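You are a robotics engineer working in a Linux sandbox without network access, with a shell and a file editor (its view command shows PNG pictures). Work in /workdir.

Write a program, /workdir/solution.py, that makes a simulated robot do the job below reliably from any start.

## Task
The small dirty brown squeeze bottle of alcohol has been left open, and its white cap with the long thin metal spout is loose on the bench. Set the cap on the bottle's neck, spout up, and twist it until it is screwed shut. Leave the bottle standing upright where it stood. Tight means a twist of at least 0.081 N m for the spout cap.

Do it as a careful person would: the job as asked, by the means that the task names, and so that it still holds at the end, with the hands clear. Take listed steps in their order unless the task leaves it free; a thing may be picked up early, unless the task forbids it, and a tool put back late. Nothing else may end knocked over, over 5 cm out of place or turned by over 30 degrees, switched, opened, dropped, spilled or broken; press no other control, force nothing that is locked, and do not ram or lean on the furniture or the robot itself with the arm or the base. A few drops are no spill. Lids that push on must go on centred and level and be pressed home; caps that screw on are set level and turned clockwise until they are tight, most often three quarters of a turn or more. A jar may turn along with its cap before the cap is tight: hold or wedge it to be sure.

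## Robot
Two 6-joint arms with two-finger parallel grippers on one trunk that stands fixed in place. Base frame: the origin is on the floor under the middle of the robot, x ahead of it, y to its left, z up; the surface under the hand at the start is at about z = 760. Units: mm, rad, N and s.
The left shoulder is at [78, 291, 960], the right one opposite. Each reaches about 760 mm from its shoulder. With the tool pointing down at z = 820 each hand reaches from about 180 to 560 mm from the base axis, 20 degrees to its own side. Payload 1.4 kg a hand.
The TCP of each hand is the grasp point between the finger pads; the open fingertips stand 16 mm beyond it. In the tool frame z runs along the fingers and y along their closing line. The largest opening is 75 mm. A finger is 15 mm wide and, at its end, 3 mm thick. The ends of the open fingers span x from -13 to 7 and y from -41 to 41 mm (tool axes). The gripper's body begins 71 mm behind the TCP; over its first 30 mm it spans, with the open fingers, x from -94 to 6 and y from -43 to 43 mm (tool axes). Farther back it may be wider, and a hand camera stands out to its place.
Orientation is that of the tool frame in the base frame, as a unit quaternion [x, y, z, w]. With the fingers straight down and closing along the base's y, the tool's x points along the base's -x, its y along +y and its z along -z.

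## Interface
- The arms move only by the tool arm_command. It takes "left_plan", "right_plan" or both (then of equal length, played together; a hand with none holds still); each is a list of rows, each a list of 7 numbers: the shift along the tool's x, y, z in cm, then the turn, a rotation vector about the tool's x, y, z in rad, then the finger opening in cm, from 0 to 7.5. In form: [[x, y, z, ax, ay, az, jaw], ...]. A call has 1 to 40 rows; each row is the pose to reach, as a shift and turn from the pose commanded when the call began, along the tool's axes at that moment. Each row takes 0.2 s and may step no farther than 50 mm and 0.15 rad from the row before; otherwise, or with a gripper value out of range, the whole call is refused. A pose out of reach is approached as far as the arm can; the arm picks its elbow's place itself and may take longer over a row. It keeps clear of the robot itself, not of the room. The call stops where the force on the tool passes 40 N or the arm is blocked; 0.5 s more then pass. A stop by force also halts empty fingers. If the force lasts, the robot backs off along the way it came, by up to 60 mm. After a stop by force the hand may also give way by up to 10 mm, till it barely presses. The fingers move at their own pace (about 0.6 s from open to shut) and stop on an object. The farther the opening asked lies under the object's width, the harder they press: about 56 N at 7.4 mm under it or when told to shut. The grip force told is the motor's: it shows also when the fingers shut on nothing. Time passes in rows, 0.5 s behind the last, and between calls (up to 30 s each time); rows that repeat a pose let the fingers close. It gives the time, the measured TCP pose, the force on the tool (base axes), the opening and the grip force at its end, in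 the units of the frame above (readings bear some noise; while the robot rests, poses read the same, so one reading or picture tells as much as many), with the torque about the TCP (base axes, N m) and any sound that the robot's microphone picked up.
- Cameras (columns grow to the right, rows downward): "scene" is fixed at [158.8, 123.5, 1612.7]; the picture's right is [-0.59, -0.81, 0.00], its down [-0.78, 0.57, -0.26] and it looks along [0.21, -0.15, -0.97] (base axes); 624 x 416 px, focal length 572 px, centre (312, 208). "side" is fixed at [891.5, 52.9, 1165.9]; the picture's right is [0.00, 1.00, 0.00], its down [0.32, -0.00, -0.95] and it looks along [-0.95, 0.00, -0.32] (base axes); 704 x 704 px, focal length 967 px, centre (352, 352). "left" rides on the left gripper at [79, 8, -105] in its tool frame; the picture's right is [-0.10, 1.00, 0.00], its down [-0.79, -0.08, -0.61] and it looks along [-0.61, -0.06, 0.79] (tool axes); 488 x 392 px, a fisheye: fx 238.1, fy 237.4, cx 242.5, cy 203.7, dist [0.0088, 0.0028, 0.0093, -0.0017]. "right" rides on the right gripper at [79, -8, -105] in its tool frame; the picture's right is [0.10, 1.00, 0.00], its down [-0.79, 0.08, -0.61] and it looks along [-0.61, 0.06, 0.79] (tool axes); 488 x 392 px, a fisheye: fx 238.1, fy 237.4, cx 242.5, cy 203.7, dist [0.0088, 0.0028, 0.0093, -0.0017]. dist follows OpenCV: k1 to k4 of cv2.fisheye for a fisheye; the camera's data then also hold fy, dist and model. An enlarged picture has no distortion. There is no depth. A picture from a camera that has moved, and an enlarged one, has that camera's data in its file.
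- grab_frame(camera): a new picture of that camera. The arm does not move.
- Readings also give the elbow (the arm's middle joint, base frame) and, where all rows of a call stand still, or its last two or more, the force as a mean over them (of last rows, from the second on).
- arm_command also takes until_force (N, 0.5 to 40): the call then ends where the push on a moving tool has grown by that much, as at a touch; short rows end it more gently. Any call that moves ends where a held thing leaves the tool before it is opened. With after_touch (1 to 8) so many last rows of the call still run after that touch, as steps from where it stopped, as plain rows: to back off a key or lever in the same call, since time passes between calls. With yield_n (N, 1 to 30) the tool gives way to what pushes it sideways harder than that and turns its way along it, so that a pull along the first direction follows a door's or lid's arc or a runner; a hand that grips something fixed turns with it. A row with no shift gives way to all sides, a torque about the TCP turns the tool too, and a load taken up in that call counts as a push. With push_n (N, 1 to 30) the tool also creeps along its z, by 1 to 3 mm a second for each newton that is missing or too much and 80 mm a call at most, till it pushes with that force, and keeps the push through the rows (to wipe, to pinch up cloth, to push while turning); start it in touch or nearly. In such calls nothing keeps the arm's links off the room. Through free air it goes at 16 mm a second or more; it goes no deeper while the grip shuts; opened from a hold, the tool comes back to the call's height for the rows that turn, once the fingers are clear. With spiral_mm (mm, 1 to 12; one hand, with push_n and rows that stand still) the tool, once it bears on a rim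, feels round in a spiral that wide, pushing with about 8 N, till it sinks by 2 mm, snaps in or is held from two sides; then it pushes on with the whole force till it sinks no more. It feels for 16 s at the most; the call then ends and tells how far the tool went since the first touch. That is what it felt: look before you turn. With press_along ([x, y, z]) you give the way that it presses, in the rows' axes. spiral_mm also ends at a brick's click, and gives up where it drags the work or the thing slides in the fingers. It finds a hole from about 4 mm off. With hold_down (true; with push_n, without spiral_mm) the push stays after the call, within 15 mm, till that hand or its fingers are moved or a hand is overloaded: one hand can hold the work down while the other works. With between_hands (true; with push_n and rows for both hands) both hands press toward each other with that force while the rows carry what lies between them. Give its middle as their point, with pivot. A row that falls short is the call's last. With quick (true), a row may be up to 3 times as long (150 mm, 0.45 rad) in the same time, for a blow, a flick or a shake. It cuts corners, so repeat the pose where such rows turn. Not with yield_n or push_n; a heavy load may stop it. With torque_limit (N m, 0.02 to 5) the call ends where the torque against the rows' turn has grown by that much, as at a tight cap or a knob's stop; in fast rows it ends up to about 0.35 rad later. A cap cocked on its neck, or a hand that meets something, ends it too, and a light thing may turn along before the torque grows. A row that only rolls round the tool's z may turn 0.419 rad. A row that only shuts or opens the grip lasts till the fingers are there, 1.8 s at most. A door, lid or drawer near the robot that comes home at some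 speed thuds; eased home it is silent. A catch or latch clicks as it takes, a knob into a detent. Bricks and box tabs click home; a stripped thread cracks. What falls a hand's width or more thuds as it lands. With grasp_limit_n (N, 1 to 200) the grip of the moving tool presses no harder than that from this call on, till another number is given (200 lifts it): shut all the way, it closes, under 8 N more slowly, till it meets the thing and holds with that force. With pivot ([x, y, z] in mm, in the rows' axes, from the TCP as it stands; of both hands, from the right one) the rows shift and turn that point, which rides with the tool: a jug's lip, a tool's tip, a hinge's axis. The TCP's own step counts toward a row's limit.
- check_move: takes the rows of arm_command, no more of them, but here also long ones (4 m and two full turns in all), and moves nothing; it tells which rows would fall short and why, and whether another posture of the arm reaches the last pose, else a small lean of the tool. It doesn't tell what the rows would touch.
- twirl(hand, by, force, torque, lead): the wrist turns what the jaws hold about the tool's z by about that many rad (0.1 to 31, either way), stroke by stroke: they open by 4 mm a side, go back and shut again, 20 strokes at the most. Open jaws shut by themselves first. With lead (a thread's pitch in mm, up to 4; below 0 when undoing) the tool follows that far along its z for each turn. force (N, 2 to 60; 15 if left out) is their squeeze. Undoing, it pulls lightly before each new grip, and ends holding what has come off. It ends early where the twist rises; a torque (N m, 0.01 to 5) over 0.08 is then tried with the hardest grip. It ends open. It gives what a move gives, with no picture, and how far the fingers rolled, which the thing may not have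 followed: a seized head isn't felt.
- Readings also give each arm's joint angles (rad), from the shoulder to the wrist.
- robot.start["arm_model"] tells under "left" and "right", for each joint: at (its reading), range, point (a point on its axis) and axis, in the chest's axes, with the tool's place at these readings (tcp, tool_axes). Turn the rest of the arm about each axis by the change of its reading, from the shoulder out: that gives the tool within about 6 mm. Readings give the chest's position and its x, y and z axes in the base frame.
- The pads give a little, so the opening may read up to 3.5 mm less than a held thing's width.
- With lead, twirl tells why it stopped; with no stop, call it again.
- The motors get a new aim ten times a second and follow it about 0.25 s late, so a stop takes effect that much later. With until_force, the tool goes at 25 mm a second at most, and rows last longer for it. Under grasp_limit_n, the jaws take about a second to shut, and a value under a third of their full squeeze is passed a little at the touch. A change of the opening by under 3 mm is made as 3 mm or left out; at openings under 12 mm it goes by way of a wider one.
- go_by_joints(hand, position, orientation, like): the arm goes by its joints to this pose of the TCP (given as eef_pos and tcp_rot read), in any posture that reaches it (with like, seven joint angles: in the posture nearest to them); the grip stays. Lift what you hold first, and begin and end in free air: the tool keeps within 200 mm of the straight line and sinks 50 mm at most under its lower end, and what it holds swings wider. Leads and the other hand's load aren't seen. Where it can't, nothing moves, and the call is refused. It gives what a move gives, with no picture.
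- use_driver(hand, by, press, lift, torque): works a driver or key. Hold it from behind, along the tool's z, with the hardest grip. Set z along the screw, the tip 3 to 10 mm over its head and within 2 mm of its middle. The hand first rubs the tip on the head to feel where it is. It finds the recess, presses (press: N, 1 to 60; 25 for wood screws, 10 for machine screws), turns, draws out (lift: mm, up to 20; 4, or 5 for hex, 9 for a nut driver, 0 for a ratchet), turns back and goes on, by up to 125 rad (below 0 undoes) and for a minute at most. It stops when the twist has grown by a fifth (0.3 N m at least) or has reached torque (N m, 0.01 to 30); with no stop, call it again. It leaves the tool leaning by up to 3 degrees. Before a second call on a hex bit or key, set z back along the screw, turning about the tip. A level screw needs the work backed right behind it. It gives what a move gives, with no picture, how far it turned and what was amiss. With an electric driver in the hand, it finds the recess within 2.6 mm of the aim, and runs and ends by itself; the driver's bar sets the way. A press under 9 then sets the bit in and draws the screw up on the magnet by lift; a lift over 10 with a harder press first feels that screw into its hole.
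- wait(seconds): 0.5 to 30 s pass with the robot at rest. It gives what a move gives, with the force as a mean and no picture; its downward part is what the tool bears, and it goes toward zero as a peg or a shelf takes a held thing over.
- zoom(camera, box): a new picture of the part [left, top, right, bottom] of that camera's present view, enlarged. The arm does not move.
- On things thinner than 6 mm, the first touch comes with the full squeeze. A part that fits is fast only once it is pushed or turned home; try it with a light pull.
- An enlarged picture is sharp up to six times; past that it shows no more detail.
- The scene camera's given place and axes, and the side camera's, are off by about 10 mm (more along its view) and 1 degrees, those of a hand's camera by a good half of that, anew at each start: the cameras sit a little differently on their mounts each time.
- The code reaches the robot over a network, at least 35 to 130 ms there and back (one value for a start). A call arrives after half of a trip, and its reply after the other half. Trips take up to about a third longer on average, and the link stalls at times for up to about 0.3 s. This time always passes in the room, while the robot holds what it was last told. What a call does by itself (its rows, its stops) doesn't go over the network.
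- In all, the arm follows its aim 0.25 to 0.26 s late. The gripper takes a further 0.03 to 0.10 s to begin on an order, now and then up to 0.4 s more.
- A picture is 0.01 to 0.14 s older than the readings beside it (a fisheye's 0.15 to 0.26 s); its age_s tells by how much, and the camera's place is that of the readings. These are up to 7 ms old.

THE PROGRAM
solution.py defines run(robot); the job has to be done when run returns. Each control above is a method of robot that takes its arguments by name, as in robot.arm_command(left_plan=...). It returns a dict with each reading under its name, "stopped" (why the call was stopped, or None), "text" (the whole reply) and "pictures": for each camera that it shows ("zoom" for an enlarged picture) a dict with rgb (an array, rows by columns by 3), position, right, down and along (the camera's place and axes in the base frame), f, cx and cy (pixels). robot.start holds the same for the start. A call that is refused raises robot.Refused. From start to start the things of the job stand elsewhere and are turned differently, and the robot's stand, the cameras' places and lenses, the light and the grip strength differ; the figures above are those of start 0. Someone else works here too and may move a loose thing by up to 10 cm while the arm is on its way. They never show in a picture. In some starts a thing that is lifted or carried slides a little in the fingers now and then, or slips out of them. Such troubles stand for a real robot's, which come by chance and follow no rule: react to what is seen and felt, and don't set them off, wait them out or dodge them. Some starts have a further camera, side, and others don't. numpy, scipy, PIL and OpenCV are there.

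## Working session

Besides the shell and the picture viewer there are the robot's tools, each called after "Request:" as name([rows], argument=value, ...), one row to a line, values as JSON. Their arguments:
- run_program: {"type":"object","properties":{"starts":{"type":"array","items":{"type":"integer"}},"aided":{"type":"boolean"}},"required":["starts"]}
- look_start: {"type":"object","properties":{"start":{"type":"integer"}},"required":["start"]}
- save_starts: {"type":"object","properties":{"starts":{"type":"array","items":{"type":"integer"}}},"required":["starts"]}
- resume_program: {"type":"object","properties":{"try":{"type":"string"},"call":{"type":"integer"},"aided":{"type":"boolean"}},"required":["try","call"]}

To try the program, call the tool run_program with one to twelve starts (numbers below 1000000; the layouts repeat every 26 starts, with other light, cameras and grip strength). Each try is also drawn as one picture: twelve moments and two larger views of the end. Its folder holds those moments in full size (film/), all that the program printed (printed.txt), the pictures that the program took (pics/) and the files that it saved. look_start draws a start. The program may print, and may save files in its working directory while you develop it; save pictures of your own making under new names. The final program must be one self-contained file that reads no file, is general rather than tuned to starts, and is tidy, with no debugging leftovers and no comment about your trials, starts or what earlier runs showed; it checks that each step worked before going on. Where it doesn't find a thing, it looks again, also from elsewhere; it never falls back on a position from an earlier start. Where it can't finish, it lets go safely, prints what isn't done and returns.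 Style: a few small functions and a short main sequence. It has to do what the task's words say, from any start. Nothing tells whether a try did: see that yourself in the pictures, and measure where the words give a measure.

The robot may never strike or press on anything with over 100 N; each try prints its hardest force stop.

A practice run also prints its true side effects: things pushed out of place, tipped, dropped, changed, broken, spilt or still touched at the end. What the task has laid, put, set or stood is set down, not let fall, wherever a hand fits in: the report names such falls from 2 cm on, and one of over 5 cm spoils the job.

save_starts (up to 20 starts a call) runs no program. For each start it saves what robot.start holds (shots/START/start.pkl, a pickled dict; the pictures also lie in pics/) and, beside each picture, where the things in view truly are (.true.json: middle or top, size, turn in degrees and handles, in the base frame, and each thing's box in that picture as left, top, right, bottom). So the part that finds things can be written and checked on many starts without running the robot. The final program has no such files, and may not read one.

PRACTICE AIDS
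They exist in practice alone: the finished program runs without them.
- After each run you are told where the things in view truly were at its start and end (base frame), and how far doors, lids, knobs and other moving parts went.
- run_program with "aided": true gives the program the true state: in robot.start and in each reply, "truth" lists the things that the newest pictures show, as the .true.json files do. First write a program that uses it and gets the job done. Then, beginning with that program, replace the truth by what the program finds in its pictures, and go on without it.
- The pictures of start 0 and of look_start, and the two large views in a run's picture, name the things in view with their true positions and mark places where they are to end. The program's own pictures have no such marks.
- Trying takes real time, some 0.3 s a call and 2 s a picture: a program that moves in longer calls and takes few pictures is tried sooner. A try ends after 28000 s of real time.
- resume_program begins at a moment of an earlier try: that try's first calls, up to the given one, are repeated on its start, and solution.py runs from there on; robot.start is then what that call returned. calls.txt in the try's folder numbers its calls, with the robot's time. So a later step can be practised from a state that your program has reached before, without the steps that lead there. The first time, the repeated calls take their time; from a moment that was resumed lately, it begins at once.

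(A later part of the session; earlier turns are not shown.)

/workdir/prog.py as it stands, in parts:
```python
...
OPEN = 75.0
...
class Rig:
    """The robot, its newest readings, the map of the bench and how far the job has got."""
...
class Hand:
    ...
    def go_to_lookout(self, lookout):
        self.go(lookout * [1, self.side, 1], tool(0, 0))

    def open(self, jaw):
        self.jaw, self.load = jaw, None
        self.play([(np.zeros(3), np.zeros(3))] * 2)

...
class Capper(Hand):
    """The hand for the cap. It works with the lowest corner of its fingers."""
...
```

Request:
run_program(starts=[1052,1053,1054,1055,1056,1057,1058,1059,1060,1061,1062,1063])

```text
start 1052: the program ran to its end; ended at 407 s after 285 calls; force stops 0; side effects: none; picture: runs/038_start1052/film.png
truly, at the start (base frame, mm): alcohol squeeze bottle middle [418.0, 23.0, 802.0], turned -131.0 degrees; spout cap middle [360.0, 60.0, 782.0], turned 90.0 degrees; bottle side middle [409.0, 12.0, 797.0], slid to -0.0 (shut 0.0, open 5.0); flat screwdriver middle [547.0, 148.0, 822.0], turned 90.0 degrees; three-wing screwdriver middle [547.0, 172.0, 822.0], turned 90.0 degrees; star screwdriver middle [547.0, 124.0, 822.0], turned 90.0 degrees; screwdriver rack middle [545.0, 135.0, 794.0], turned 90.0 degrees; bottle cap middle [610.0, 265.0, 872.0], turned 30.0 degrees; alcohol refill bottle middle [610.0, 265.0, 817.0], turned 30.0 degrees; replacement battery middle [585.0, 30.0, 762.0], turned 93.0 degrees; bottle cap middle [640.0, 345.0, 892.0], turned 30.0 degrees; customer phone middle [582.0, -58.0, 764.0], turned 88.0 degrees; parts tray middle [640.0, 155.0, 767.0], turned 90.0 degrees; customer phone middle [585.0, -145.0, 764.0], turned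 92.0 degrees; distilled water bottle middle [640.0, 345.0, 827.0], turned 30.0 degrees; bit case lid middle [581.0, -265.0, 780.0], turned to -0.0 degrees (shut 0.0, open 110.0)
truly, at the end (base frame, mm): alcohol squeeze bottle middle [419.0, 23.0, 802.0], turned 179.0 degrees; soldering iron middle [555.0, 433.0, 798.0], turned 90.0 degrees; three-wing screwdriver middle [547.0, 172.0, 822.0], turned 90.0 degrees; bottle cap middle [610.0, 265.0, 872.0], turned 30.0 degrees; flat screwdriver middle [547.0, 148.0, 822.0], turned 90.0 degrees; iron rest middle [555.0, 460.0, 781.0], turned 90.0 degrees; spout cap middle [419.0, 23.0, 867.0], turned 131.0 degrees; solder reel middle [560.0, -370.0, 774.0], turned 110.0 degrees; bottle cap middle [640.0, 345.0, 892.0], turned 30.0 degrees; star screwdriver middle [547.0, 124.0, 822.0], turned 90.0 degrees; bottle side middle [405.0, 24.0, 797.0], slid to -0.0 (shut 0.0, open 5.0); alcohol refill bottle middle [610.0, 265.0, 817.0], turned 30.0 degrees; bit case lid middle [581.0, -265.0, 780.0], turned to -0.0 degrees (shut 0.0, open 110.0); screwdriver rack middle [545.0, 135.0, 794.0], turned 90.0 degrees; bit case middle [580.0, -265.0, 769.0], turned 90.0 degrees; distilled water bottle middle [640.0, 345.0, 827.0], turned 30.0 degrees
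truly, parts that move: bottle side slides from 0 (shut) to 5 (open) mm: -0 at the start, -0 to 2.6 on the way, -0 at the end; bit case lid turns from 0 (shut) to 110 (open) degrees: -0 at the start, -0 to -0 on the way, -0 at the end
Done: the cap is screwed tight and the bottle stands where it stood.

start 1053: the program ran to its end; ended at 326 s after 259 calls; force stops 0; side effects: none; picture: runs/038_start1053/film.png
truly, at the start (base frame, mm): alcohol squeeze bottle middle [482.0, -54.0, 802.0], turned -73.0 degrees; bottle side middle [486.0, -67.0, 797.0], slid to -0.0 (shut 0.0, open 5.0); spout cap middle [460.0, 10.0, 782.0], turned 90.0 degrees; flat screwdriver middle [647.0, 98.0, 822.0], turned 90.0 degrees; three-wing screwdriver middle [647.0, 122.0, 822.0], turned 90.0 degrees; star screwdriver middle [647.0, 74.0, 822.0], turned 90.0 degrees
truly, at the end (base frame, mm): alcohol squeeze bottle middle [485.0, -54.0, 802.0], turned -70.0 degrees; spout cap middle [485.0, -54.0, 867.0], turned 170.0 degrees; bottle side middle [490.0, -68.0, 797.0], slid to -0.0 (shut 0.0, open 5.0); soldering iron middle [655.0, 383.0, 798.0], turned 90.0 degrees; iron rest middle [655.0, 410.0, 781.0], turned 90.0 degrees; three-wing screwdriver middle [647.0, 122.0, 822.0], turned 90.0 degrees; tube light button middle [150.0, -734.0, 1202.0], slid to -0.0 (shut 0.0, open 2.0)
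truly, parts that move: bottle side slides from 0 (shut) to 5 (open) mm: -0 at the start, -0 to -0 on the way, -0 at the end; tube light button slides from 0 (shut) to 2 (open) mm: -0 at the start, -0 to -0 on the way, -0 at the end; bit case lid turns from 0 (shut) to 110 (open) degrees: -0 at the start, -0 to -0 on the way, -0 at the end
Done: the cap is screwed tight and the bottle stands where it stood.

start 1054: the program ran to its end; ended at 408 s after 290 calls; force stops 0; side effects: none; picture: runs/038_start1054/film.png
truly, at the start (base frame, mm): alcohol squeeze bottle middle [433.0, -57.0, 802.0], turned 177.0 degrees; bottle side middle [419.0, -56.0, 797.0], slid to -0.0 (shut 0.0, open 5.0); spout cap middle [360.0, -40.0, 782.0], turned 90.0 degrees; flat screwdriver middle [547.0, 48.0, 822.0], turned 90.0 degrees; three-wing screwdriver middle [547.0, 72.0, 822.0], turned 90.0 degrees; star screwdriver middle [547.0, 24.0, 822.0], turned 90.0 degrees; screwdriver rack middle [545.0, 35.0, 794.0], turned 90.0 degrees; customer phone middle [582.0, -158.0, 764.0], turned 88.0 degrees; replacement battery middle [585.0, -70.0, 762.0], turned 93.0 degrees; bottle cap middle [610.0, 165.0, 872.0], turned 30.0 degrees; customer phone middle [585.0, -245.0, 764.0], turned 92.0 degrees; alcohol refill bottle middle [610.0, 165.0, 817.0], turned 30.0 degrees; bit case lid middle [582.0, -365.0, 780.0], turned to -0.0 degrees (shut 0.0, open 110.0); bit case middle [580.0, -365.0, 769.0], turned 90.0 degrees; bottle cap middle [640.0, 245.0, 892.0], turned 30.0 degrees; parts tray middle [640.0, 55.0, 767.0], turned 90.0 degrees
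truly, at the end (base frame, mm): alcohol squeeze bottle middle [433.0, -56.0, 802.0], turned 163.0 degrees; spout cap middle [433.0, -56.0, 867.0], turned 158.0 degrees; bottle cap middle [640.0, 245.0, 892.0], turned 30.0 degrees; bit case lid middle [582.0, -365.0, 780.0], turned to -0.0 degrees (shut 0.0, open 110.0); bottle cap middle [610.0, 165.0, 872.0], turned 30.0 degrees; bit case middle [580.0, -365.0, 769.0], turned 90.0 degrees; solder reel middle [560.0, -470.0, 774.0], turned 110.0 degrees; three-wing screwdriver middle [547.0, 72.0, 822.0], turned 90.0 degrees; customer phone middle [585.0, -245.0, 764.0], turned 92.0 degrees; distilled water bottle middle [640.0, 245.0, 827.0], turned 30.0 degrees; alcohol refill bottle middle [610.0, 165.0, 817.0], turned 30.0 degrees; flat screwdriver middle [547.0, 48.0, 822.0], turned 90.0 degrees; customer phone middle [582.0, -158.0, 764.0], turned 88.0 degrees; star screwdriver middle [547.0, 24.0, 822.0], turned 90.0 degrees; screwdriver rack middle [545.0, 35.0, 794.0], turned 90.0 degrees; jar lid middle [675.0, -340.0, 832.0], turned 100.0 degrees
truly, parts that move: bottle side slides from 0 (shut) to 5 (open) mm: -0 at the start, -0 to 2.1 on the way, 1.6 at the end; bit case lid turns from 0 (shut) to 110 (open) degrees: -0 at the start, -0 to -0 on the way, -0 at the end; soldering dial turns from 0 (shut) to 180 (open) degrees: 0 at the start, 0 to 0 on the way, 0 at the end
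Done: the cap is screwed tight and the bottle stands where it stood.

start 1055: the program ran to its end; ended at 404 s after 299 calls; force stops 0; side effects: none; picture: runs/038_start1055/film.png
truly, at the start (base frame, mm): alcohol squeeze bottle middle [464.0, -200.0, 802.0], turned 177.0 degrees; spout cap middle [360.0, -40.0, 782.0], turned 90.0 degrees; bottle side middle [450.0, -199.0, 797.0], slid to -0.0 (shut 0.0, open 5.0); star screwdriver middle [547.0, 24.0, 822.0], turned 90.0 degrees; flat screwdriver middle [547.0, 48.0, 822.0], turned 90.0 degrees; three-wing screwdriver middle [547.0, 72.0, 822.0], turned 90.0 degrees; screwdriver rack middle [545.0, 35.0, 794.0], turned 90.0 degrees; bit case lid middle [582.0, -365.0, 780.0], turned to -0.0 degrees (shut 0.0, open 110.0); bit case middle [580.0, -365.0, 769.0], turned 90.0 degrees; customer phone middle [585.0, -245.0, 764.0], turned 92.0 degrees; solder reel middle [560.0, -470.0, 774.0], turned 110.0 degrees; bottle cap middle [610.0, 165.0, 872.0], turned 30.0 degrees; customer phone middle [582.0, -158.0, 764.0], turned 88.0 degrees; replacement battery middle [585.0, -70.0, 762.0], turned 93.0 degrees; alcohol refill bottle middle [610.0, 165.0, 817.0], turned 30.0 degrees; jar lid middle [675.0, -340.0, 832.0], turned 100.0 degrees
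truly, at the end (base frame, mm): alcohol squeeze bottle middle [468.0, -202.0, 802.0], turned 152.0 degrees; spout cap middle [468.0, -202.0, 867.0], turned 131.0 degrees; bottle side middle [455.0, -195.0, 797.0], slid to -0.0 (shut 0.0, open 5.0); bit case lid middle [582.0, -365.0, 780.0], turned to -0.0 degrees (shut 0.0, open 110.0); bit case middle [580.0, -365.0, 769.0], turned 90.0 degrees; solder reel middle [560.0, -470.0, 774.0], turned 110.0 degrees; customer phone middle [585.0, -245.0, 764.0], turned 92.0 degrees; bottle cap middle [640.0, 245.0, 892.0], turned 30.0 degrees; bottle cap middle [610.0, 165.0, 872.0], turned 30.0 degrees; three-wing screwdriver middle [547.0, 72.0, 822.0], turned 90.0 degrees; customer phone middle [582.0, -158.0, 764.0], turned 88.0 degrees; distilled water bottle middle [640.0, 245.0, 827.0], turned 30.0 degrees; alcohol refill bottle middle [610.0, 165.0, 817.0], turned 30.0 degrees; flat screwdriver middle [547.0, 48.0, 822.0], turned 90.0 degrees
truly, parts that move: bottle side slides from 0 (shut) to 5 (open) mm: -0 at the start, -0 to 2.4 on the way, -0 at the end; bit case lid turns from 0 (shut) to 110 (open) degrees: -0 at the start, -0 to -0 on the way, -0 at the end; soldering dial turns from 0 (shut) to 180 (open) degrees: 0 at the start, 0 to 0 on the way, 0 at the end
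Done: the cap is screwed tight and the bottle stands where it stood.

start 1056: the program ran to its end; ended at 315 s after 240 calls; force stops 0; side effects: none; picture: runs/038_start1056/film.png
truly, at the start (base frame, mm): alcohol squeeze bottle middle [445.0, -69.0, 802.0], turned 167.0 degrees; bottle side middle [431.0, -66.0, 797.0], slid to -0.0 (shut 0.0, open 5.0); spout cap middle [360.0, -40.0, 782.0], turned 90.0 degrees; flat screwdriver middle [547.0, 48.0, 822.0], turned 90.0 degrees; star screwdriver middle [547.0, 24.0, 822.0], turned 90.0 degrees; three-wing screwdriver middle [547.0, 72.0, 822.0], turned 90.0 degrees; screwdriver rack middle [545.0, 35.0, 794.0], turned 90.0 degrees; customer phone middle [582.0, -158.0, 764.0], turned 88.0 degrees; customer phone middle [585.0, -245.0, 764.0], turned 92.0 degrees; replacement battery middle [585.0, -70.0, 762.0], turned 93.0 degrees; bottle cap middle [610.0, 165.0, 872.0], turned 30.0 degrees; bit case lid middle [582.0, -365.0, 780.0], turned to -0.0 degrees (shut 0.0, open 110.0); alcohol refill bottle middle [610.0, 165.0, 817.0], turned 30.0 degrees; bit case middle [580.0, -365.0, 769.0], turned 90.0 degrees; bottle cap middle [640.0, 245.0, 892.0], turned 30.0 degrees; parts tray middle [640.0, 55.0, 767.0], turned 90.0 degrees
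truly, at the end (base frame, mm): alcohol squeeze bottle middle [450.0, -69.0, 802.0], turned 170.0 degrees; spout cap middle [450.0, -69.0, 867.0], turned 175.0 degrees; soldering iron middle [555.0, 333.0, 798.0], turned 90.0 degrees; bottle side middle [436.0, -67.0, 797.0], slid to -0.0 (shut 0.0, open 5.0); iron rest middle [555.0, 360.0, 781.0], turned 90.0 degrees; bit case lid middle [582.0, -365.0, 780.0], turned to -0.0 degrees (shut 0.0, open 110.0); bit case middle [580.0, -365.0, 769.0], turned 90.0 degrees; solder reel middle [560.0, -470.0, 774.0], turned 110.0 degrees; customer phone middle [585.0, -245.0, 764.0], turned 92.0 degrees; bottle cap middle [640.0, 245.0, 892.0], turned 30.0 degrees; bottle cap middle [610.0, 165.0, 872.0], turned 30.0 degrees; soldering iron cord middle [554.0, 542.0, 764.0]; customer phone middle [582.0, -158.0, 764.0], turned 88.0 degrees; three-wing screwdriver middle [547.0, 72.0, 822.0], turned 90.0 degrees; soldering dial middle [647.0, 451.0, 844.0], turned to 0.0 degrees (shut 0.0, open 180.0); distilled water bottle middle [640.0, 245.0, 827.0], turned 30.0 degrees
truly, parts that move: bottle side slides from 0 (shut) to 5 (open) mm: -0 at the start, -0 to 2.4 on the way, -0 at the end; bit case lid turns from 0 (shut) to 110 (open) degrees: -0 at the start, -0 to -0 on the way, -0 at the end; soldering dial turns from 0 (shut) to 180 (open) degrees: 0 at the start, 0 to 0 on the way, 0 at the end
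Done: the cap is screwed tight and the bottle stands where it stood.

start 1057: the program ran to its end; ended at 315 s after 229 calls; force stops 0; side effects: none; picture: runs/038_start1057/film.png
truly, at the start (base frame, mm): alcohol squeeze bottle middle [412.0, -9.0, 802.0], turned 125.0 degrees; bottle side middle [404.0, 3.0, 797.0], slid to -0.0 (shut 0.0, open 5.0); spout cap middle [360.0, 10.0, 782.0], turned 90.0 degrees; three-wing screwdriver middle [547.0, 122.0, 822.0], turned 90.0 degrees; flat screwdriver middle [547.0, 98.0, 822.0], turned 90.0 degrees; star screwdriver middle [547.0, 74.0, 822.0], turned 90.0 degrees; screwdriver rack middle [545.0, 85.0, 794.0], turned 90.0 degrees; bottle cap middle [610.0, 215.0, 872.0], turned 30.0 degrees; alcohol refill bottle middle [610.0, 215.0, 817.0], turned 30.0 degrees; bottle cap middle [640.0, 295.0, 892.0], turned 30.0 degrees; replacement battery middle [585.0, -20.0, 762.0], turned 93.0 degrees; customer phone middle [582.0, -108.0, 764.0], turned 88.0 degrees; distilled water bottle middle [640.0, 295.0, 827.0], turned 30.0 degrees; parts tray middle [640.0, 105.0, 767.0], turned 90.0 degrees; soldering iron middle [555.0, 383.0, 798.0], turned 90.0 degrees; customer phone middle [585.0, -195.0, 764.0], turned 92.0 degrees
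truly, at the end (base frame, mm): alcohol squeeze bottle middle [410.0, -10.0, 802.0], turned 117.0 degrees; soldering iron middle [555.0, 383.0, 798.0], turned 90.0 degrees; iron rest middle [555.0, 410.0, 781.0], turned 90.0 degrees; spout cap middle [410.0, -10.0, 867.0], turned 174.0 degrees; solder reel middle [560.0, -420.0, 774.0], turned 110.0 degrees; bottle cap middle [610.0, 215.0, 872.0], turned 30.0 degrees; three-wing screwdriver middle [547.0, 122.0, 822.0], turned 90.0 degrees; bit case lid middle [581.0, -315.0, 780.0], turned to -0.0 degrees (shut 0.0, open 110.0); bottle cap middle [640.0, 295.0, 892.0], turned 30.0 degrees; bit case middle [580.0, -315.0, 769.0], turned 90.0 degrees; flat screwdriver middle [547.0, 98.0, 822.0], turned 90.0 degrees; bottle side middle [403.0, 3.0, 797.0], slid to -0.0 (shut 0.0, open 5.0); alcohol refill bottle middle [610.0, 215.0, 817.0], turned 30.0 degrees; distilled water bottle middle [640.0, 295.0, 827.0], turned 30.0 degrees; star screwdriver middle [547.0, 74.0, 822.0], turned 90.0 degrees; customer phone middle [585.0, -195.0, 764.0], turned 92.0 degrees
truly, parts that move: bottle side slides from 0 (shut) to 5 (open) mm: -0 at the start, -0 to -0 on the way, -0 at the end; bit case lid turns from 0 (shut) to 110 (open) degrees: -0 at the start, -0 to -0 on the way, -0 at the end
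Done: the cap is screwed tight and the bottle stands where it stood.

start 1058: the program ran to its end; ended at 347 s after 252 calls; force stops 0; side effects: none; picture: runs/038_start1058/film.png
truly, at the start (base frame, mm): alcohol squeeze bottle middle [497.0, -229.0, 802.0], turned -47.0 degrees; spout cap middle [410.0, -40.0, 782.0], turned 90.0 degrees; bottle side middle [507.0, -239.0, 797.0], slid to -0.0 (shut 0.0, open 5.0); flat screwdriver middle [597.0, 48.0, 822.0], turned 90.0 degrees; star screwdriver middle [597.0, 24.0, 822.0], turned 90.0 degrees; three-wing screwdriver middle [597.0, 72.0, 822.0], turned 90.0 degrees; screwdriver rack middle [595.0, 35.0, 794.0], turned 90.0 degrees; customer phone middle [635.0, -245.0, 764.0], turned 92.0 degrees; bit case lid middle [631.0, -365.0, 780.0], turned to -0.0 degrees (shut 0.0, open 110.0); customer phone middle [632.0, -158.0, 764.0], turned 88.0 degrees; bottle cap middle [660.0, 165.0, 872.0], turned 30.0 degrees; bit case middle [630.0, -365.0, 769.0], turned 90.0 degrees
truly, at the end (base frame, mm): alcohol squeeze bottle middle [496.0, -220.0, 802.0], turned -41.0 degrees; spout cap middle [496.0, -220.0, 867.0], turned 151.0 degrees; bottle side middle [507.0, -230.0, 797.0], slid to -0.0 (shut 0.0, open 5.0); soldering iron middle [605.0, 333.0, 798.0], turned 90.0 degrees; iron rest middle [605.0, 360.0, 781.0], turned 90.0 degrees; soldering iron cord middle [604.0, 542.0, 764.0]; bottle cap middle [690.0, 245.0, 892.0], turned 30.0 degrees; bit case lid middle [631.0, -365.0, 780.0], turned to -0.0 degrees (shut 0.0, open 110.0); bottle cap middle [660.0, 165.0, 872.0], turned 30.0 degrees
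truly, parts that move: bottle side slides from 0 (shut) to 5 (open) mm: -0 at the start, -0 to 2.1 on the way, -0 at the end; bit case lid turns from 0 (shut) to 110 (open) degrees: -0 at the start, -0 to -0 on the way, -0 at the end
Done: the cap is screwed tight and the bottle stands where it stood.

start 1059: the program ran to its end; ended at 329 s after 246 calls; force stops 0; side effects: none; picture: runs/038_start1059/film.png
truly, at the start (base frame, mm): alcohol squeeze bottle middle [426.0, -66.0, 802.0], turned 80.0 degrees; spout cap middle [360.0, 10.0, 782.0], turned 90.0 degrees; bottle side middle [429.0, -52.0, 797.0], slid to -0.0 (shut 0.0, open 5.0); star screwdriver middle [547.0, 74.0, 822.0], turned 90.0 degrees; flat screwdriver middle [547.0, 98.0, 822.0], turned 90.0 degrees; three-wing screwdriver middle [547.0, 122.0, 822.0], turned 90.0 degrees; screwdriver rack middle [545.0, 85.0, 794.0], turned 90.0 degrees; customer phone middle [582.0, -108.0, 764.0], turned 88.0 degrees; customer phone middle [585.0, -195.0, 764.0], turned 92.0 degrees; replacement battery middle [585.0, -20.0, 762.0], turned 93.0 degrees; bottle cap middle [610.0, 215.0, 872.0], turned 30.0 degrees; bit case lid middle [582.0, -315.0, 780.0], turned to -0.0 degrees (shut 0.0, open 110.0); bit case middle [580.0, -315.0, 769.0], turned 90.0 degrees; alcohol refill bottle middle [610.0, 215.0, 817.0], turned 30.0 degrees; parts tray middle [640.0, 105.0, 767.0], turned 90.0 degrees
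truly, at the end (base frame, mm): alcohol squeeze bottle middle [425.0, -65.0, 802.0], turned 79.0 degrees; spout cap middle [425.0, -65.0, 867.0], turned 173.0 degrees; soldering iron middle [555.0, 383.0, 798.0], turned 90.0 degrees; iron rest middle [555.0, 410.0, 781.0], turned 90.0 degrees; solder reel middle [560.0, -420.0, 774.0], turned 110.0 degrees; bit case lid middle [582.0, -315.0, 780.0], turned to -0.0 degrees (shut 0.0, open 110.0); bottle side middle [428.0, -51.0, 797.0], slid to -0.0 (shut 0.0, open 5.0); bit case middle [580.0, -315.0, 769.0], turned 90.0 degrees; bottle cap middle [610.0, 215.0, 872.0], turned 30.0 degrees; three-wing screwdriver middle [547.0, 122.0, 822.0], turned 90.0 degrees; bottle cap middle [640.0, 295.0, 892.0], turned 30.0 degrees; flat screwdriver middle [547.0, 98.0, 822.0], turned 90.0 degrees; customer phone middle [585.0, -195.0, 764.0], turned 92.0 degrees; alcohol refill bottle middle [610.0, 215.0, 817.0], turned 30.0 degrees; distilled water bottle middle [640.0, 295.0, 827.0], turned 30.0 degrees; star screwdriver middle [547.0, 74.0, 822.0], turned 90.0 degrees
truly, parts that move: bottle side slides from 0 (shut) to 5 (open) mm: -0 at the start, -0 to -0 on the way, -0 at the end; bit case lid turns from 0 (shut) to 110 (open) degrees: -0 at the start, -0 to -0 on the way, -0 at the end
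Done: the cap is screwed tight and the bottle stands where it stood.

start 1060: the program ran to its end; ended at 326 s after 248 calls; force stops 0; side effects: none; picture: runs/038_start1060/film.png
truly, at the start (base frame, mm): alcohol squeeze bottle middle [436.0, -95.0, 802.0], turned 96.0 degrees; spout cap middle [410.0, 60.0, 782.0], turned 90.0 degrees; bottle side middle [434.0, -81.0, 797.0], slid to -0.0 (shut 0.0, open 5.0); bit case lid middle [631.0, -265.0, 780.0], turned to -0.0 degrees (shut 0.0, open 110.0); star screwdriver middle [597.0, 124.0, 822.0], turned 90.0 degrees; bit case middle [630.0, -265.0, 769.0], turned 90.0 degrees; flat screwdriver middle [597.0, 148.0, 822.0], turned 90.0 degrees; solder reel middle [610.0, -370.0, 774.0], turned 110.0 degrees; three-wing screwdriver middle [597.0, 172.0, 822.0], turned 90.0 degrees; customer phone middle [635.0, -145.0, 764.0], turned 92.0 degrees; screwdriver rack middle [595.0, 135.0, 794.0], turned 90.0 degrees; customer phone middle [632.0, -58.0, 764.0], turned 88.0 degrees; jar lid middle [725.0, -240.0, 832.0], turned 100.0 degrees; waste solvent jar middle [725.0, -240.0, 797.0], turned 100.0 degrees; replacement battery middle [635.0, 30.0, 762.0], turned 93.0 degrees; bottle cap middle [660.0, 265.0, 872.0], turned 30.0 degrees
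truly, at the end (base frame, mm): alcohol squeeze bottle middle [434.0, -94.0, 802.0], turned 85.0 degrees; spout cap middle [434.0, -94.0, 867.0], turned 154.0 degrees; bottle side middle [435.0, -80.0, 797.0], slid to -0.0 (shut 0.0, open 5.0); three-wing screwdriver middle [597.0, 172.0, 822.0], turned 90.0 degrees; flat screwdriver middle [597.0, 148.0, 822.0], turned 90.0 degrees; solder reel middle [610.0, -370.0, 774.0], turned 110.0 degrees; soldering iron middle [605.0, 433.0, 798.0], turned 90.0 degrees; star screwdriver middle [597.0, 124.0, 822.0], turned 90.0 degrees; bottle cap middle [660.0, 265.0, 872.0], turned 30.0 degrees; screwdriver rack middle [595.0, 135.0, 794.0], turned 90.0 degrees; iron rest middle [605.0, 460.0, 781.0], turned 90.0 degrees; bit case lid middle [631.0, -265.0, 780.0], turned to -0.0 degrees (shut 0.0, open 110.0); bit case middle [630.0, -265.0, 769.0], turned 90.0 degrees; alcohol refill bottle middle [660.0, 265.0, 817.0], turned 30.0 degrees; bottle cap middle [690.0, 345.0, 892.0], turned 30.0 degrees; distilled water bottle middle [690.0, 345.0, 827.0], turned 30.0 degrees
truly, parts that move: bottle side slides from 0 (shut) to 5 (open) mm: -0 at the start, -0 to -0 on the way, -0 at the end; bit case lid turns from 0 (shut) to 110 (open) degrees: -0 at the start, -0 to -0 on the way, -0 at the end
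Done: the cap is screwed tight and the bottle stands where it stood.

start 1061: the program ran to its end; ended at 312 s after 229 calls; force stops 0; side effects: none; picture: runs/038_start1061/film.png
truly, at the start (base frame, mm): alcohol squeeze bottle middle [378.0, -40.0, 802.0], turned -20.0 degrees; spout cap middle [360.0, 60.0, 782.0], turned 90.0 degrees; bottle side middle [392.0, -45.0, 797.0], slid to -0.0 (shut 0.0, open 5.0); star screwdriver middle [547.0, 124.0, 822.0], turned 90.0 degrees; flat screwdriver middle [547.0, 148.0, 822.0], turned 90.0 degrees; three-wing screwdriver middle [547.0, 172.0, 822.0], turned 90.0 degrees; screwdriver rack middle [545.0, 135.0, 794.0], turned 90.0 degrees; customer phone middle [585.0, -145.0, 764.0], turned 92.0 degrees; bit case lid middle [582.0, -265.0, 780.0], turned to -0.0 degrees (shut 0.0, open 110.0); customer phone middle [582.0, -58.0, 764.0], turned 88.0 degrees; bit case middle [580.0, -265.0, 769.0], turned 90.0 degrees; replacement battery middle [585.0, 30.0, 762.0], turned 93.0 degrees; solder reel middle [560.0, -370.0, 774.0], turned 110.0 degrees; bottle cap middle [610.0, 265.0, 872.0], turned 30.0 degrees; jar lid middle [675.0, -240.0, 832.0], turned 100.0 degrees; waste solvent jar middle [675.0, -240.0, 797.0], turned 100.0 degrees
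truly, at the end (base frame, mm): alcohol squeeze bottle middle [377.0, -36.0, 802.0], turned -4.0 degrees; solder reel middle [560.0, -370.0, 774.0], turned 110.0 degrees; spout cap middle [377.0, -36.0, 867.0], turned -173.0 degrees; three-wing screwdriver middle [547.0, 172.0, 822.0], turned 90.0 degrees; flat screwdriver middle [547.0, 148.0, 822.0], turned 90.0 degrees; bit case lid middle [582.0, -265.0, 780.0], turned to -0.0 degrees (shut 0.0, open 110.0); bottle cap middle [610.0, 265.0, 872.0], turned 30.0 degrees; bit case middle [580.0, -265.0, 769.0], turned 90.0 degrees; bottle side middle [391.0, -37.0, 797.0], slid to -0.0 (shut 0.0, open 5.0); star screwdriver middle [547.0, 124.0, 822.0], turned 90.0 degrees; screwdriver rack middle [545.0, 135.0, 794.0], turned 90.0 degrees; bottle cap middle [640.0, 345.0, 892.0], turned 30.0 degrees; alcohol refill bottle middle [610.0, 265.0, 817.0], turned 30.0 degrees; distilled water bottle middle [640.0, 345.0, 827.0], turned 30.0 degrees; customer phone middle [585.0, -145.0, 764.0], turned 92.0 degrees; jar lid middle [675.0, -240.0, 832.0], turned 100.0 degrees
truly, parts that move: bottle side slides from 0 (shut) to 5 (open) mm: -0 at the start, -0 to 1.4 on the way, -0 at the end; bit case lid turns from 0 (shut) to 110 (open) degrees: -0 at the start, -0 to -0 on the way, -0 at the end
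Done: the cap is screwed tight and the bottle stands where it stood.

start 1062: the program ran to its end; ended at 327 s after 237 calls; force stops 0; side effects: none; picture: runs/038_start1062/film.png
truly, at the start (base frame, mm): alcohol squeeze bottle middle [423.0, -181.0, 802.0], turned -88.0 degrees; spout cap middle [360.0, 10.0, 782.0], turned 90.0 degrees; bottle side middle [424.0, -195.0, 797.0], slid to -0.0 (shut 0.0, open 5.0); star screwdriver middle [547.0, 74.0, 822.0], turned 90.0 degrees; flat screwdriver middle [547.0, 98.0, 822.0], turned 90.0 degrees; three-wing screwdriver middle [547.0, 122.0, 822.0], turned 90.0 degrees; screwdriver rack middle [545.0, 85.0, 794.0], turned 90.0 degrees; bit case lid middle [581.0, -315.0, 780.0], turned to -0.0 degrees (shut 0.0, open 110.0); bit case middle [580.0, -315.0, 769.0], turned 90.0 degrees; solder reel middle [560.0, -420.0, 774.0], turned 110.0 degrees; customer phone middle [585.0, -195.0, 764.0], turned 92.0 degrees; replacement battery middle [585.0, -20.0, 762.0], turned 93.0 degrees; bottle cap middle [610.0, 215.0, 872.0], turned 30.0 degrees; customer phone middle [582.0, -108.0, 764.0], turned 88.0 degrees; jar lid middle [675.0, -290.0, 832.0], turned 100.0 degrees; alcohol refill bottle middle [610.0, 215.0, 817.0], turned 30.0 degrees
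truly, at the end (base frame, mm): alcohol squeeze bottle middle [422.0, -181.0, 802.0], turned -88.0 degrees; spout cap middle [422.0, -181.0, 867.0], turned 154.0 degrees; bottle side middle [422.0, -195.0, 797.0], slid to -0.0 (shut 0.0, open 5.0); soldering iron middle [555.0, 383.0, 798.0], turned 90.0 degrees; iron rest middle [555.0, 410.0, 781.0], turned 90.0 degrees; bottle cap middle [610.0, 215.0, 872.0], turned 30.0 degrees; bottle cap middle [640.0, 295.0, 892.0], turned 30.0 degrees; solder reel middle [560.0, -420.0, 774.0], turned 110.0 degrees; bit case lid middle [581.0, -315.0, 780.0], turned to -0.0 degrees (shut 0.0, open 110.0); three-wing screwdriver middle [547.0, 122.0, 822.0], turned 90.0 degrees; bit case middle [580.0, -315.0, 769.0], turned 90.0 degrees; alcohol refill bottle middle [610.0, 215.0, 817.0], turned 30.0 degrees; flat screwdriver middle [547.0, 98.0, 822.0], turned 90.0 degrees; distilled water bottle middle [640.0, 295.0, 827.0], turned 30.0 degrees; customer phone middle [585.0, -195.0, 764.0], turned 92.0 degrees; star screwdriver middle [547.0, 74.0, 822.0], turned 90.0 degrees
truly, parts that move: bottle side slides from 0 (shut) to 5 (open) mm: -0 at the start, -0 to -0 on the way, -0 at the end; bit case lid turns from 0 (shut) to 110 (open) degrees: -0 at the start, -0 to -0 on the way, -0 at the end; soldering dial turns from 0 (shut) to 180 (open) degrees: 0 at the start, 0 to 0 on the way, 0 at the end
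Done: the cap is screwed tight and the bottle stands where it stood.

start 1063: the program ran to its end; ended at 312 s after 243 calls; force stops 0; side effects: none; picture: runs/038_start1063/film.png
truly, at the start (base frame, mm): alcohol squeeze bottle middle [448.0, -132.0, 802.0], turned -44.0 degrees; spout cap middle [410.0, 10.0, 782.0], turned 90.0 degrees; bottle side middle [458.0, -142.0, 797.0], slid to -0.0 (shut 0.0, open 5.0); star screwdriver middle [597.0, 74.0, 822.0], turned 90.0 degrees; flat screwdriver middle [597.0, 98.0, 822.0], turned 90.0 degrees; three-wing screwdriver middle [597.0, 122.0, 822.0], turned 90.0 degrees; screwdriver rack middle [595.0, 85.0, 794.0], turned 90.0 degrees; customer phone middle [632.0, -108.0, 764.0], turned 88.0 degrees; customer phone middle [635.0, -195.0, 764.0], turned 92.0 degrees; bit case lid middle [631.0, -315.0, 780.0], turned to -0.0 degrees (shut 0.0, open 110.0)
truly, at the end (base frame, mm): alcohol squeeze bottle middle [447.0, -129.0, 802.0], turned -23.0 degrees; spout cap middle [447.0, -129.0, 867.0], turned -178.0 degrees; bottle side middle [460.0, -135.0, 797.0], slid to -0.0 (shut 0.0, open 5.0); soldering iron middle [605.0, 383.0, 798.0], turned 90.0 degrees; iron rest middle [605.0, 410.0, 781.0], turned 90.0 degrees; solder reel middle [610.0, -420.0, 774.0], turned 110.0 degrees; bit case lid middle [631.0, -315.0, 780.0], turned to -0.0 degrees (shut 0.0, open 110.0); three-wing screwdriver middle [597.0, 122.0, 822.0], turned 90.0 degrees; bit case middle [630.0, -315.0, 769.0], turned 90.0 degrees; bottle cap middle [660.0, 215.0, 872.0], turned 30.0 degrees; flat screwdriver middle [597.0, 98.0, 822.0], turned 90.0 degrees
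truly, parts that move: bottle side slides from 0 (shut) to 5 (open) mm: -0 at the start, -0 to 1.4 on the way, -0 at the end; bit case lid turns from 0 (shut) to 110 (open) degrees: -0 at the start, -0 to -0 on the way, -0 at the end
Done: the cap is screwed tight and the bottle stands where it stood.
```

View /workdir/runs/038_start1054/film.png

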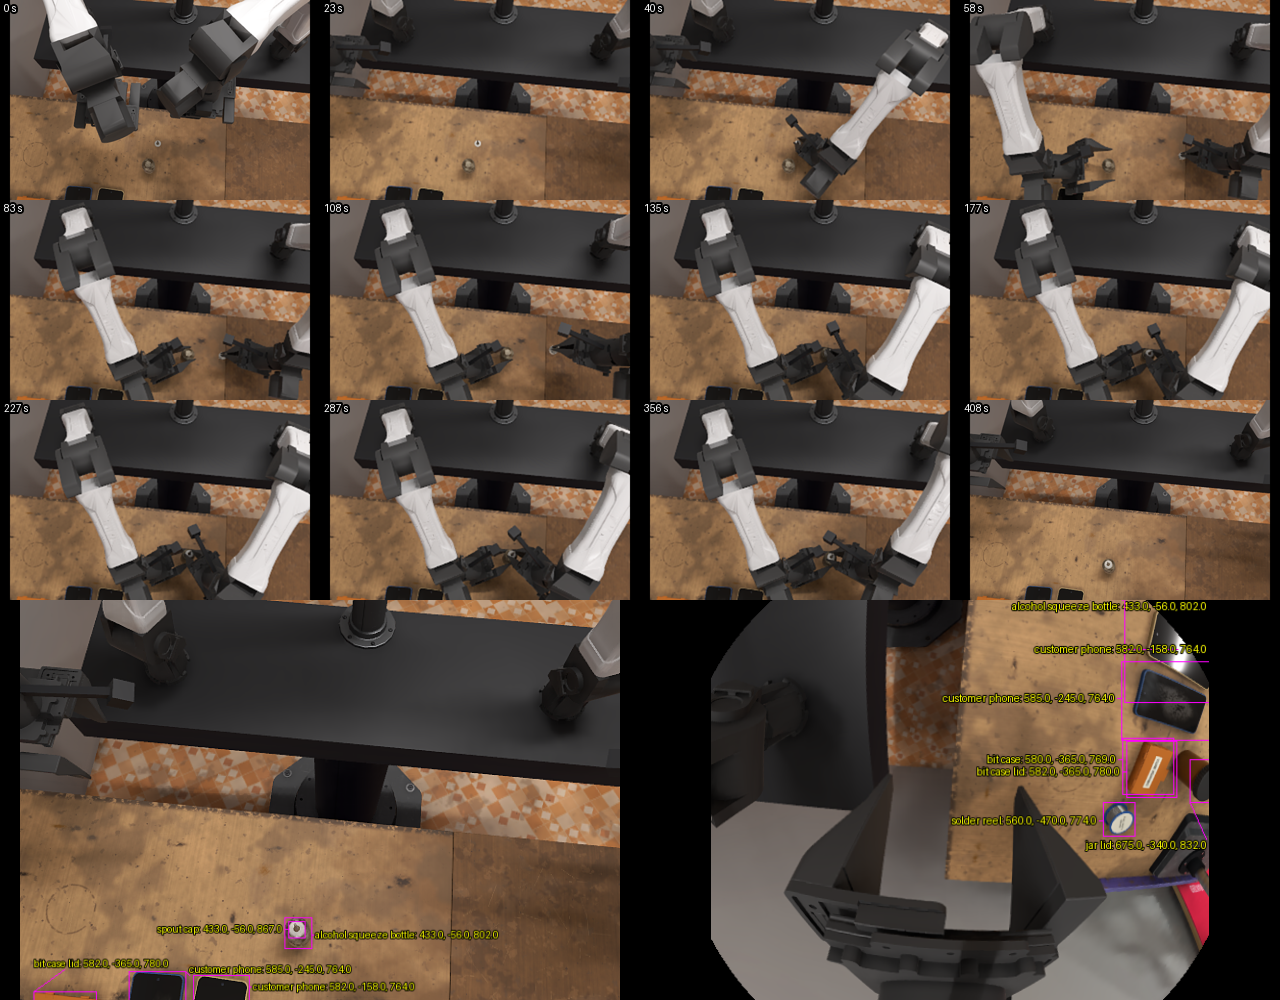

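```bash
cd /workdir && ls runs/038_start1054/film; ls runs/038_start1054/pics | tail -6; tail -8 runs/038_start1054/calls.txt
```

```text
00_0s.png
01_23s.png
02_40s.png
03_58s.png
04_83s.png
05_108s.png
06_135s.png
07_177s.png
08_227s.png
09_287s.png
10_356s.png
11_408s.png
302_zoom.json
302_zoom.png
311_right.json
311_right.png
329_scene.json
329_scene.png
283 398.3 s arm_command
284 399.2 s arm_command
285 400.0 s arm_command
286 401.2 s arm_command
287 402.4 s arm_command
288 404.8 s arm_command
289 407.6 s arm_command
290 407.7 s grab_frame
```

```bash
cd /workdir && cat > seatcall.py <<'E'
import sys,glob
for d in sorted(glob.glob('runs/%s*'%sys.argv[1])):
    L=[l.split() for l in open(d+'/calls.txt') if l[0].isdigit()]
    t=[float(l[1]) for l in L]; dt=[0]+[b-a for a,b in zip(t,t[1:])]
    c=[int(L[i][0]) for i in range(80,len(L)-5) if all(l[3]=='arm_command' for l in L[i-3:i+5]) and max(dt[i-2:i+1])<1.25 and 1.6<dt[i+1]<2.3 and 2.0<dt[i+2]<2.7 and 1.6<dt[i+3]<2.3 and dt[i+4]<1.6]
    print(d[5:],c,len(L))
E
python seatcall.py 038; python seatcall.py 036; grep -H " pull " runs/036*/trace.txt | cut -c1-60
cat > dev/probe.py <<'E'
def show(r):
    for t in r.get('truth', []):
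        if t['name'] in ('spout cap', 'alcohol squeeze bottle', 'bottle side'):
            print(t['name'], t['centre'], t.get('yaw'), t.get('now'))
_work = run
def run(robot):
    show(robot.start)
    if robot.start['clock'] > 280:
        rig = Rig.__new__(Rig); rig.robot, rig.readings = robot, robot.start
        h = Capper.__new__(Capper); h.rig, h.name, h.side, h.jaw, h.load = rig, 'left', 1, OPEN, None
        h.offset, h.twist = np.zeros(3), Rot.identity()
        h.go_to_lookout(np.array([300., -20., 940.]))
        show(robot.grab_frame(camera='left'))
E
cat prog.py dev/probe.py > solution.py
```

```text
038_start1052 [103] 285
038_start1053 [118] 259
038_start1054 [115] 290
038_start1055 [114] 299
038_start1056 [110] 240
038_start1057 [102] 229
038_start1058 [113] 252
038_start1059 [109] 246
038_start1060 [112] 248
038_start1061 [101] 229
038_start1062 [106] 237
038_start1063 [104] 243
036_start1044 [110] 302
036_start1049 [113] 298
036_start1050 [104] 287
runs/036_start1044/trace.txt:[112] pull 2.7 | cap 408,75,853
runs/036_start1049/trace.txt:[115] pull 2.3 | cap 387,67,854
runs/036_start1050/trace.txt:[106] pull 1.8 | cap 392,56,851
```

Request:
resume_program(try="038_start1054", call=290, aided=true)

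```text
start 1054: the program ran to its end; ended at 411 s after 2 calls; force stops 0; side effects: none; picture: runs/039_start1054/film.png
truly, at the start (base frame, mm): alcohol squeeze bottle middle [433.0, -57.0, 802.0], turned 177.0 degrees; bottle side middle [419.0, -56.0, 797.0], slid to -0.0 (shut 0.0, open 5.0); spout cap middle [360.0, -40.0, 782.0], turned 90.0 degrees; flat screwdriver middle [547.0, 48.0, 822.0], turned 90.0 degrees; three-wing screwdriver middle [547.0, 72.0, 822.0], turned 90.0 degrees; star screwdriver middle [547.0, 24.0, 822.0], turned 90.0 degrees; screwdriver rack middle [545.0, 35.0, 794.0], turned 90.0 degrees; customer phone middle [582.0, -158.0, 764.0], turned 88.0 degrees; replacement battery middle [585.0, -70.0, 762.0], turned 93.0 degrees; bottle cap middle [610.0, 165.0, 872.0], turned 30.0 degrees; customer phone middle [585.0, -245.0, 764.0], turned 92.0 degrees; alcohol refill bottle middle [610.0, 165.0, 817.0], turned 30.0 degrees; bit case lid middle [582.0, -365.0, 780.0], turned to -0.0 degrees (shut 0.0, open 110.0); bit case middle [580.0, -365.0, 769.0], turned 90.0 degrees; bottle cap middle [640.0, 245.0, 892.0], turned 30.0 degrees; parts tray middle [640.0, 55.0, 767.0], turned 90.0 degrees
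truly, at the end (base frame, mm): alcohol squeeze bottle middle [433.0, -56.0, 802.0], turned 163.0 degrees; spout cap middle [433.0, -56.0, 867.0], turned 158.0 degrees; bottle side middle [420.0, -52.0, 797.0], slid to -0.0 (shut 0.0, open 5.0); star screwdriver middle [547.0, 24.0, 822.0], turned 90.0 degrees; flat screwdriver middle [547.0, 48.0, 822.0], turned 90.0 degrees; three-wing screwdriver middle [547.0, 72.0, 822.0], turned 90.0 degrees; screwdriver rack middle [545.0, 35.0, 794.0], turned 90.0 degrees; replacement battery middle [585.0, -70.0, 762.0], turned 93.0 degrees; customer phone middle [582.0, -158.0, 764.0], turned 88.0 degrees; bit case lid middle [582.0, -365.0, 780.0], turned to -0.0 degrees (shut 0.0, open 110.0); parts tray middle [640.0, 55.0, 767.0], turned 90.0 degrees; bit case middle [580.0, -365.0, 769.0], turned 90.0 degrees; solder reel middle [560.0, -470.0, 774.0], turned 110.0 degrees; customer phone middle [585.0, -245.0, 764.0], turned 92.0 degrees; opening pick middle [666.0, -37.0, 761.0], turned -160.0 degrees; nylon spudger middle [708.0, -9.0, 762.0], turned 93.0 degrees
truly, parts that move: bottle side slides from 0 (shut) to 5 (open) mm: -0 at the start, -0 to 2.1 on the way, -0 at the end; bit case lid turns from 0 (shut) to 110 (open) degrees: -0 at the start, -0 to -0 on the way, -0 at the end; soldering dial turns from 0 (shut) to 180 (open) degrees: 0 at the start, 0 to 0 on the way, 0 at the end
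alcohol squeeze bottle [433.0, -56.0, 802.0] 163.0 None
spout cap [433.0, -56.0, 867.0] 158.0 None
bottle side [420.0, -52.0, 797.0] None -0.0
alcohol squeeze bottle [433.0, -56.0, 802.0] 163.0 None
spout cap [433.0, -56.0, 867.0] 158.0 None
bottle side [420.0, -52.0, 797.0] None -0.0
```

Request:
resume_program(try="038_start1054", call=115, aided=true)

```text
start 1054: the program ran to its end; ended at 133 s after 0 calls; force stops 0; side effects: alcohol bottle is still touched; bottle wall is still touched; alcohol bottle/cap is still touched; picture: runs/040_start1054/film.png
truly, at the start (base frame, mm): alcohol squeeze bottle middle [433.0, -57.0, 802.0], turned 177.0 degrees; bottle side middle [419.0, -56.0, 797.0], slid to -0.0 (shut 0.0, open 5.0); spout cap middle [360.0, -40.0, 782.0], turned 90.0 degrees; flat screwdriver middle [547.0, 48.0, 822.0], turned 90.0 degrees; three-wing screwdriver middle [547.0, 72.0, 822.0], turned 90.0 degrees; star screwdriver middle [547.0, 24.0, 822.0], turned 90.0 degrees; screwdriver rack middle [545.0, 35.0, 794.0], turned 90.0 degrees; customer phone middle [582.0, -158.0, 764.0], turned 88.0 degrees; replacement battery middle [585.0, -70.0, 762.0], turned 93.0 degrees; bottle cap middle [610.0, 165.0, 872.0], turned 30.0 degrees; customer phone middle [585.0, -245.0, 764.0], turned 92.0 degrees; alcohol refill bottle middle [610.0, 165.0, 817.0], turned 30.0 degrees; bit case lid middle [582.0, -365.0, 780.0], turned to -0.0 degrees (shut 0.0, open 110.0); bit case middle [580.0, -365.0, 769.0], turned 90.0 degrees; bottle cap middle [640.0, 245.0, 892.0], turned 30.0 degrees; parts tray middle [640.0, 55.0, 767.0], turned 90.0 degrees
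truly, at the end (base frame, mm): alcohol squeeze bottle middle [391.0, 46.0, 802.0], turned -166.0 degrees; spout cap middle [392.0, 46.0, 870.0], turned 99.0 degrees; bottle side middle [379.0, 43.0, 797.0], slid to 1.9 (shut 0.0, open 5.0); screwdriver rack middle [545.0, 35.0, 794.0], turned 90.0 degrees; flat screwdriver middle [547.0, 48.0, 822.0], turned 90.0 degrees; star screwdriver middle [547.0, 24.0, 822.0], turned 90.0 degrees; three-wing screwdriver middle [547.0, 72.0, 822.0], turned 90.0 degrees; replacement battery middle [585.0, -70.0, 762.0], turned 93.0 degrees; bottle cap middle [610.0, 165.0, 872.0], turned 30.0 degrees; alcohol refill bottle middle [610.0, 165.0, 817.0], turned 30.0 degrees; parts tray middle [640.0, 55.0, 767.0], turned 90.0 degrees; customer phone middle [582.0, -158.0, 764.0], turned 88.0 degrees; opening pick middle [666.0, -37.0, 761.0], turned -160.0 degrees; opening pick middle [671.0, -71.0, 761.0], turned 130.0 degrees; distilled water bottle middle [640.0, 245.0, 827.0], turned 30.0 degrees; nylon spudger middle [708.0, -9.0, 762.0], turned 93.0 degrees
truly, parts that move: bottle side slides from 0 (shut) to 5 (open) mm: -0 at the start, -0 to 2.1 on the way, 1.9 at the end; bit case lid turns from 0 (shut) to 110 (open) degrees: -0 at the start, -0 to -0 on the way, -0 at the end; soldering dial turns from 0 (shut) to 180 (open) degrees: 0 at the start, 0 to 0 on the way, 0 at the end
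alcohol squeeze bottle [391.0, 46.0, 802.0] -166.0 None
spout cap [392.0, 46.0, 870.0] 99.0 None
bottle side [379.0, 43.0, 797.0] None 1.9
```

Request:
resume_program(try="038_start1055", call=114, aided=true)

```text
start 1055: the program ran to its end; ended at 133 s after 0 calls; force stops 0; side effects: alcohol bottle was pushed out of place; alcohol bottle is still touched; bottle wall is still touched; alcohol bottle/cap is still touched; picture: runs/041_start1055/film.png
truly, at the start (base frame, mm): alcohol squeeze bottle middle [464.0, -200.0, 802.0], turned 177.0 degrees; spout cap middle [360.0, -40.0, 782.0], turned 90.0 degrees; bottle side middle [450.0, -199.0, 797.0], slid to -0.0 (shut 0.0, open 5.0); star screwdriver middle [547.0, 24.0, 822.0], turned 90.0 degrees; flat screwdriver middle [547.0, 48.0, 822.0], turned 90.0 degrees; three-wing screwdriver middle [547.0, 72.0, 822.0], turned 90.0 degrees; screwdriver rack middle [545.0, 35.0, 794.0], turned 90.0 degrees; bit case lid middle [582.0, -365.0, 780.0], turned to -0.0 degrees (shut 0.0, open 110.0); bit case middle [580.0, -365.0, 769.0], turned 90.0 degrees; customer phone middle [585.0, -245.0, 764.0], turned 92.0 degrees; solder reel middle [560.0, -470.0, 774.0], turned 110.0 degrees; bottle cap middle [610.0, 165.0, 872.0], turned 30.0 degrees; customer phone middle [582.0, -158.0, 764.0], turned 88.0 degrees; replacement battery middle [585.0, -70.0, 762.0], turned 93.0 degrees; alcohol refill bottle middle [610.0, 165.0, 817.0], turned 30.0 degrees; jar lid middle [675.0, -340.0, 832.0], turned 100.0 degrees
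truly, at the end (base frame, mm): alcohol squeeze bottle middle [389.0, 52.0, 802.0], turned -147.0 degrees; spout cap middle [389.0, 53.0, 870.0], turned 102.0 degrees; bottle side middle [379.0, 46.0, 797.0], slid to 2.2 (shut 0.0, open 5.0); screwdriver rack middle [545.0, 35.0, 794.0], turned 90.0 degrees; flat screwdriver middle [547.0, 48.0, 822.0], turned 90.0 degrees; three-wing screwdriver middle [547.0, 72.0, 822.0], turned 90.0 degrees; star screwdriver middle [547.0, 24.0, 822.0], turned 90.0 degrees; replacement battery middle [585.0, -70.0, 762.0], turned 93.0 degrees; alcohol refill bottle middle [610.0, 165.0, 817.0], turned 30.0 degrees; parts tray middle [640.0, 55.0, 767.0], turned 90.0 degrees; customer phone middle [582.0, -158.0, 764.0], turned 88.0 degrees; opening pick middle [666.0, -37.0, 761.0], turned -160.0 degrees; opening pick middle [671.0, -71.0, 761.0], turned 130.0 degrees; distilled water bottle middle [640.0, 245.0, 827.0], turned 30.0 degrees; nylon spudger middle [708.0, -9.0, 762.0], turned 93.0 degrees; soldering iron middle [555.0, 333.0, 798.0], turned 90.0 degrees
truly, parts that move: bottle side slides from 0 (shut) to 5 (open) mm: -0 at the start, -0 to 2.2 on the way, 2.2 at the end; bit case lid turns from 0 (shut) to 110 (open) degrees: -0 at the start, -0 to -0 on the way, -0 at the end
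alcohol squeeze bottle [389.0, 52.0, 802.0] -147.0 None
spout cap [389.0, 53.0, 870.0] 102.0 None
bottle side [379.0, 46.0, 797.0] None 2.2
```

Request:
resume_program(try="038_start1056", call=110, aided=true)

```text
start 1056: the program ran to its end; ended at 123 s after 0 calls; force stops 0; side effects: alcohol bottle is still touched; bottle wall is still touched; alcohol bottle/cap is still touched; picture: runs/042_start1056/film.png
truly, at the start (base frame, mm): alcohol squeeze bottle middle [445.0, -69.0, 802.0], turned 167.0 degrees; bottle side middle [431.0, -66.0, 797.0], slid to -0.0 (shut 0.0, open 5.0); spout cap middle [360.0, -40.0, 782.0], turned 90.0 degrees; flat screwdriver middle [547.0, 48.0, 822.0], turned 90.0 degrees; star screwdriver middle [547.0, 24.0, 822.0], turned 90.0 degrees; three-wing screwdriver middle [547.0, 72.0, 822.0], turned 90.0 degrees; screwdriver rack middle [545.0, 35.0, 794.0], turned 90.0 degrees; customer phone middle [582.0, -158.0, 764.0], turned 88.0 degrees; customer phone middle [585.0, -245.0, 764.0], turned 92.0 degrees; replacement battery middle [585.0, -70.0, 762.0], turned 93.0 degrees; bottle cap middle [610.0, 165.0, 872.0], turned 30.0 degrees; bit case lid middle [582.0, -365.0, 780.0], turned to -0.0 degrees (shut 0.0, open 110.0); alcohol refill bottle middle [610.0, 165.0, 817.0], turned 30.0 degrees; bit case middle [580.0, -365.0, 769.0], turned 90.0 degrees; bottle cap middle [640.0, 245.0, 892.0], turned 30.0 degrees; parts tray middle [640.0, 55.0, 767.0], turned 90.0 degrees
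truly, at the end (base frame, mm): alcohol squeeze bottle middle [391.0, 52.0, 802.0], turned -173.0 degrees; spout cap middle [390.0, 52.0, 870.0], turned 102.0 degrees; bottle side middle [379.0, 51.0, 797.0], slid to 2.2 (shut 0.0, open 5.0); screwdriver rack middle [545.0, 35.0, 794.0], turned 90.0 degrees; flat screwdriver middle [547.0, 48.0, 822.0], turned 90.0 degrees; three-wing screwdriver middle [547.0, 72.0, 822.0], turned 90.0 degrees; star screwdriver middle [547.0, 24.0, 822.0], turned 90.0 degrees; replacement battery middle [585.0, -70.0, 762.0], turned 93.0 degrees; alcohol refill bottle middle [610.0, 165.0, 817.0], turned 30.0 degrees; bottle cap middle [610.0, 165.0, 872.0], turned 30.0 degrees; parts tray middle [640.0, 55.0, 767.0], turned 90.0 degrees; customer phone middle [582.0, -158.0, 764.0], turned 88.0 degrees; opening pick middle [666.0, -37.0, 761.0], turned -160.0 degrees; opening pick middle [671.0, -71.0, 761.0], turned 130.0 degrees; distilled water bottle middle [640.0, 245.0, 827.0], turned 30.0 degrees; bottle cap middle [640.0, 245.0, 892.0], turned 30.0 degrees
truly, parts that move: bottle side slides from 0 (shut) to 5 (open) mm: -0 at the start, -0 to 2.4 on the way, 2.2 at the end; bit case lid turns from 0 (shut) to 110 (open) degrees: -0 at the start, -0 to -0 on the way, -0 at the end; soldering dial turns from 0 (shut) to 180 (open) degrees: 0 at the start, 0 to 0 on the way, 0 at the end
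alcohol squeeze bottle [391.0, 52.0, 802.0] -173.0 None
spout cap [390.0, 52.0, 870.0] 102.0 None
bottle side [379.0, 51.0, 797.0] None 2.2
```

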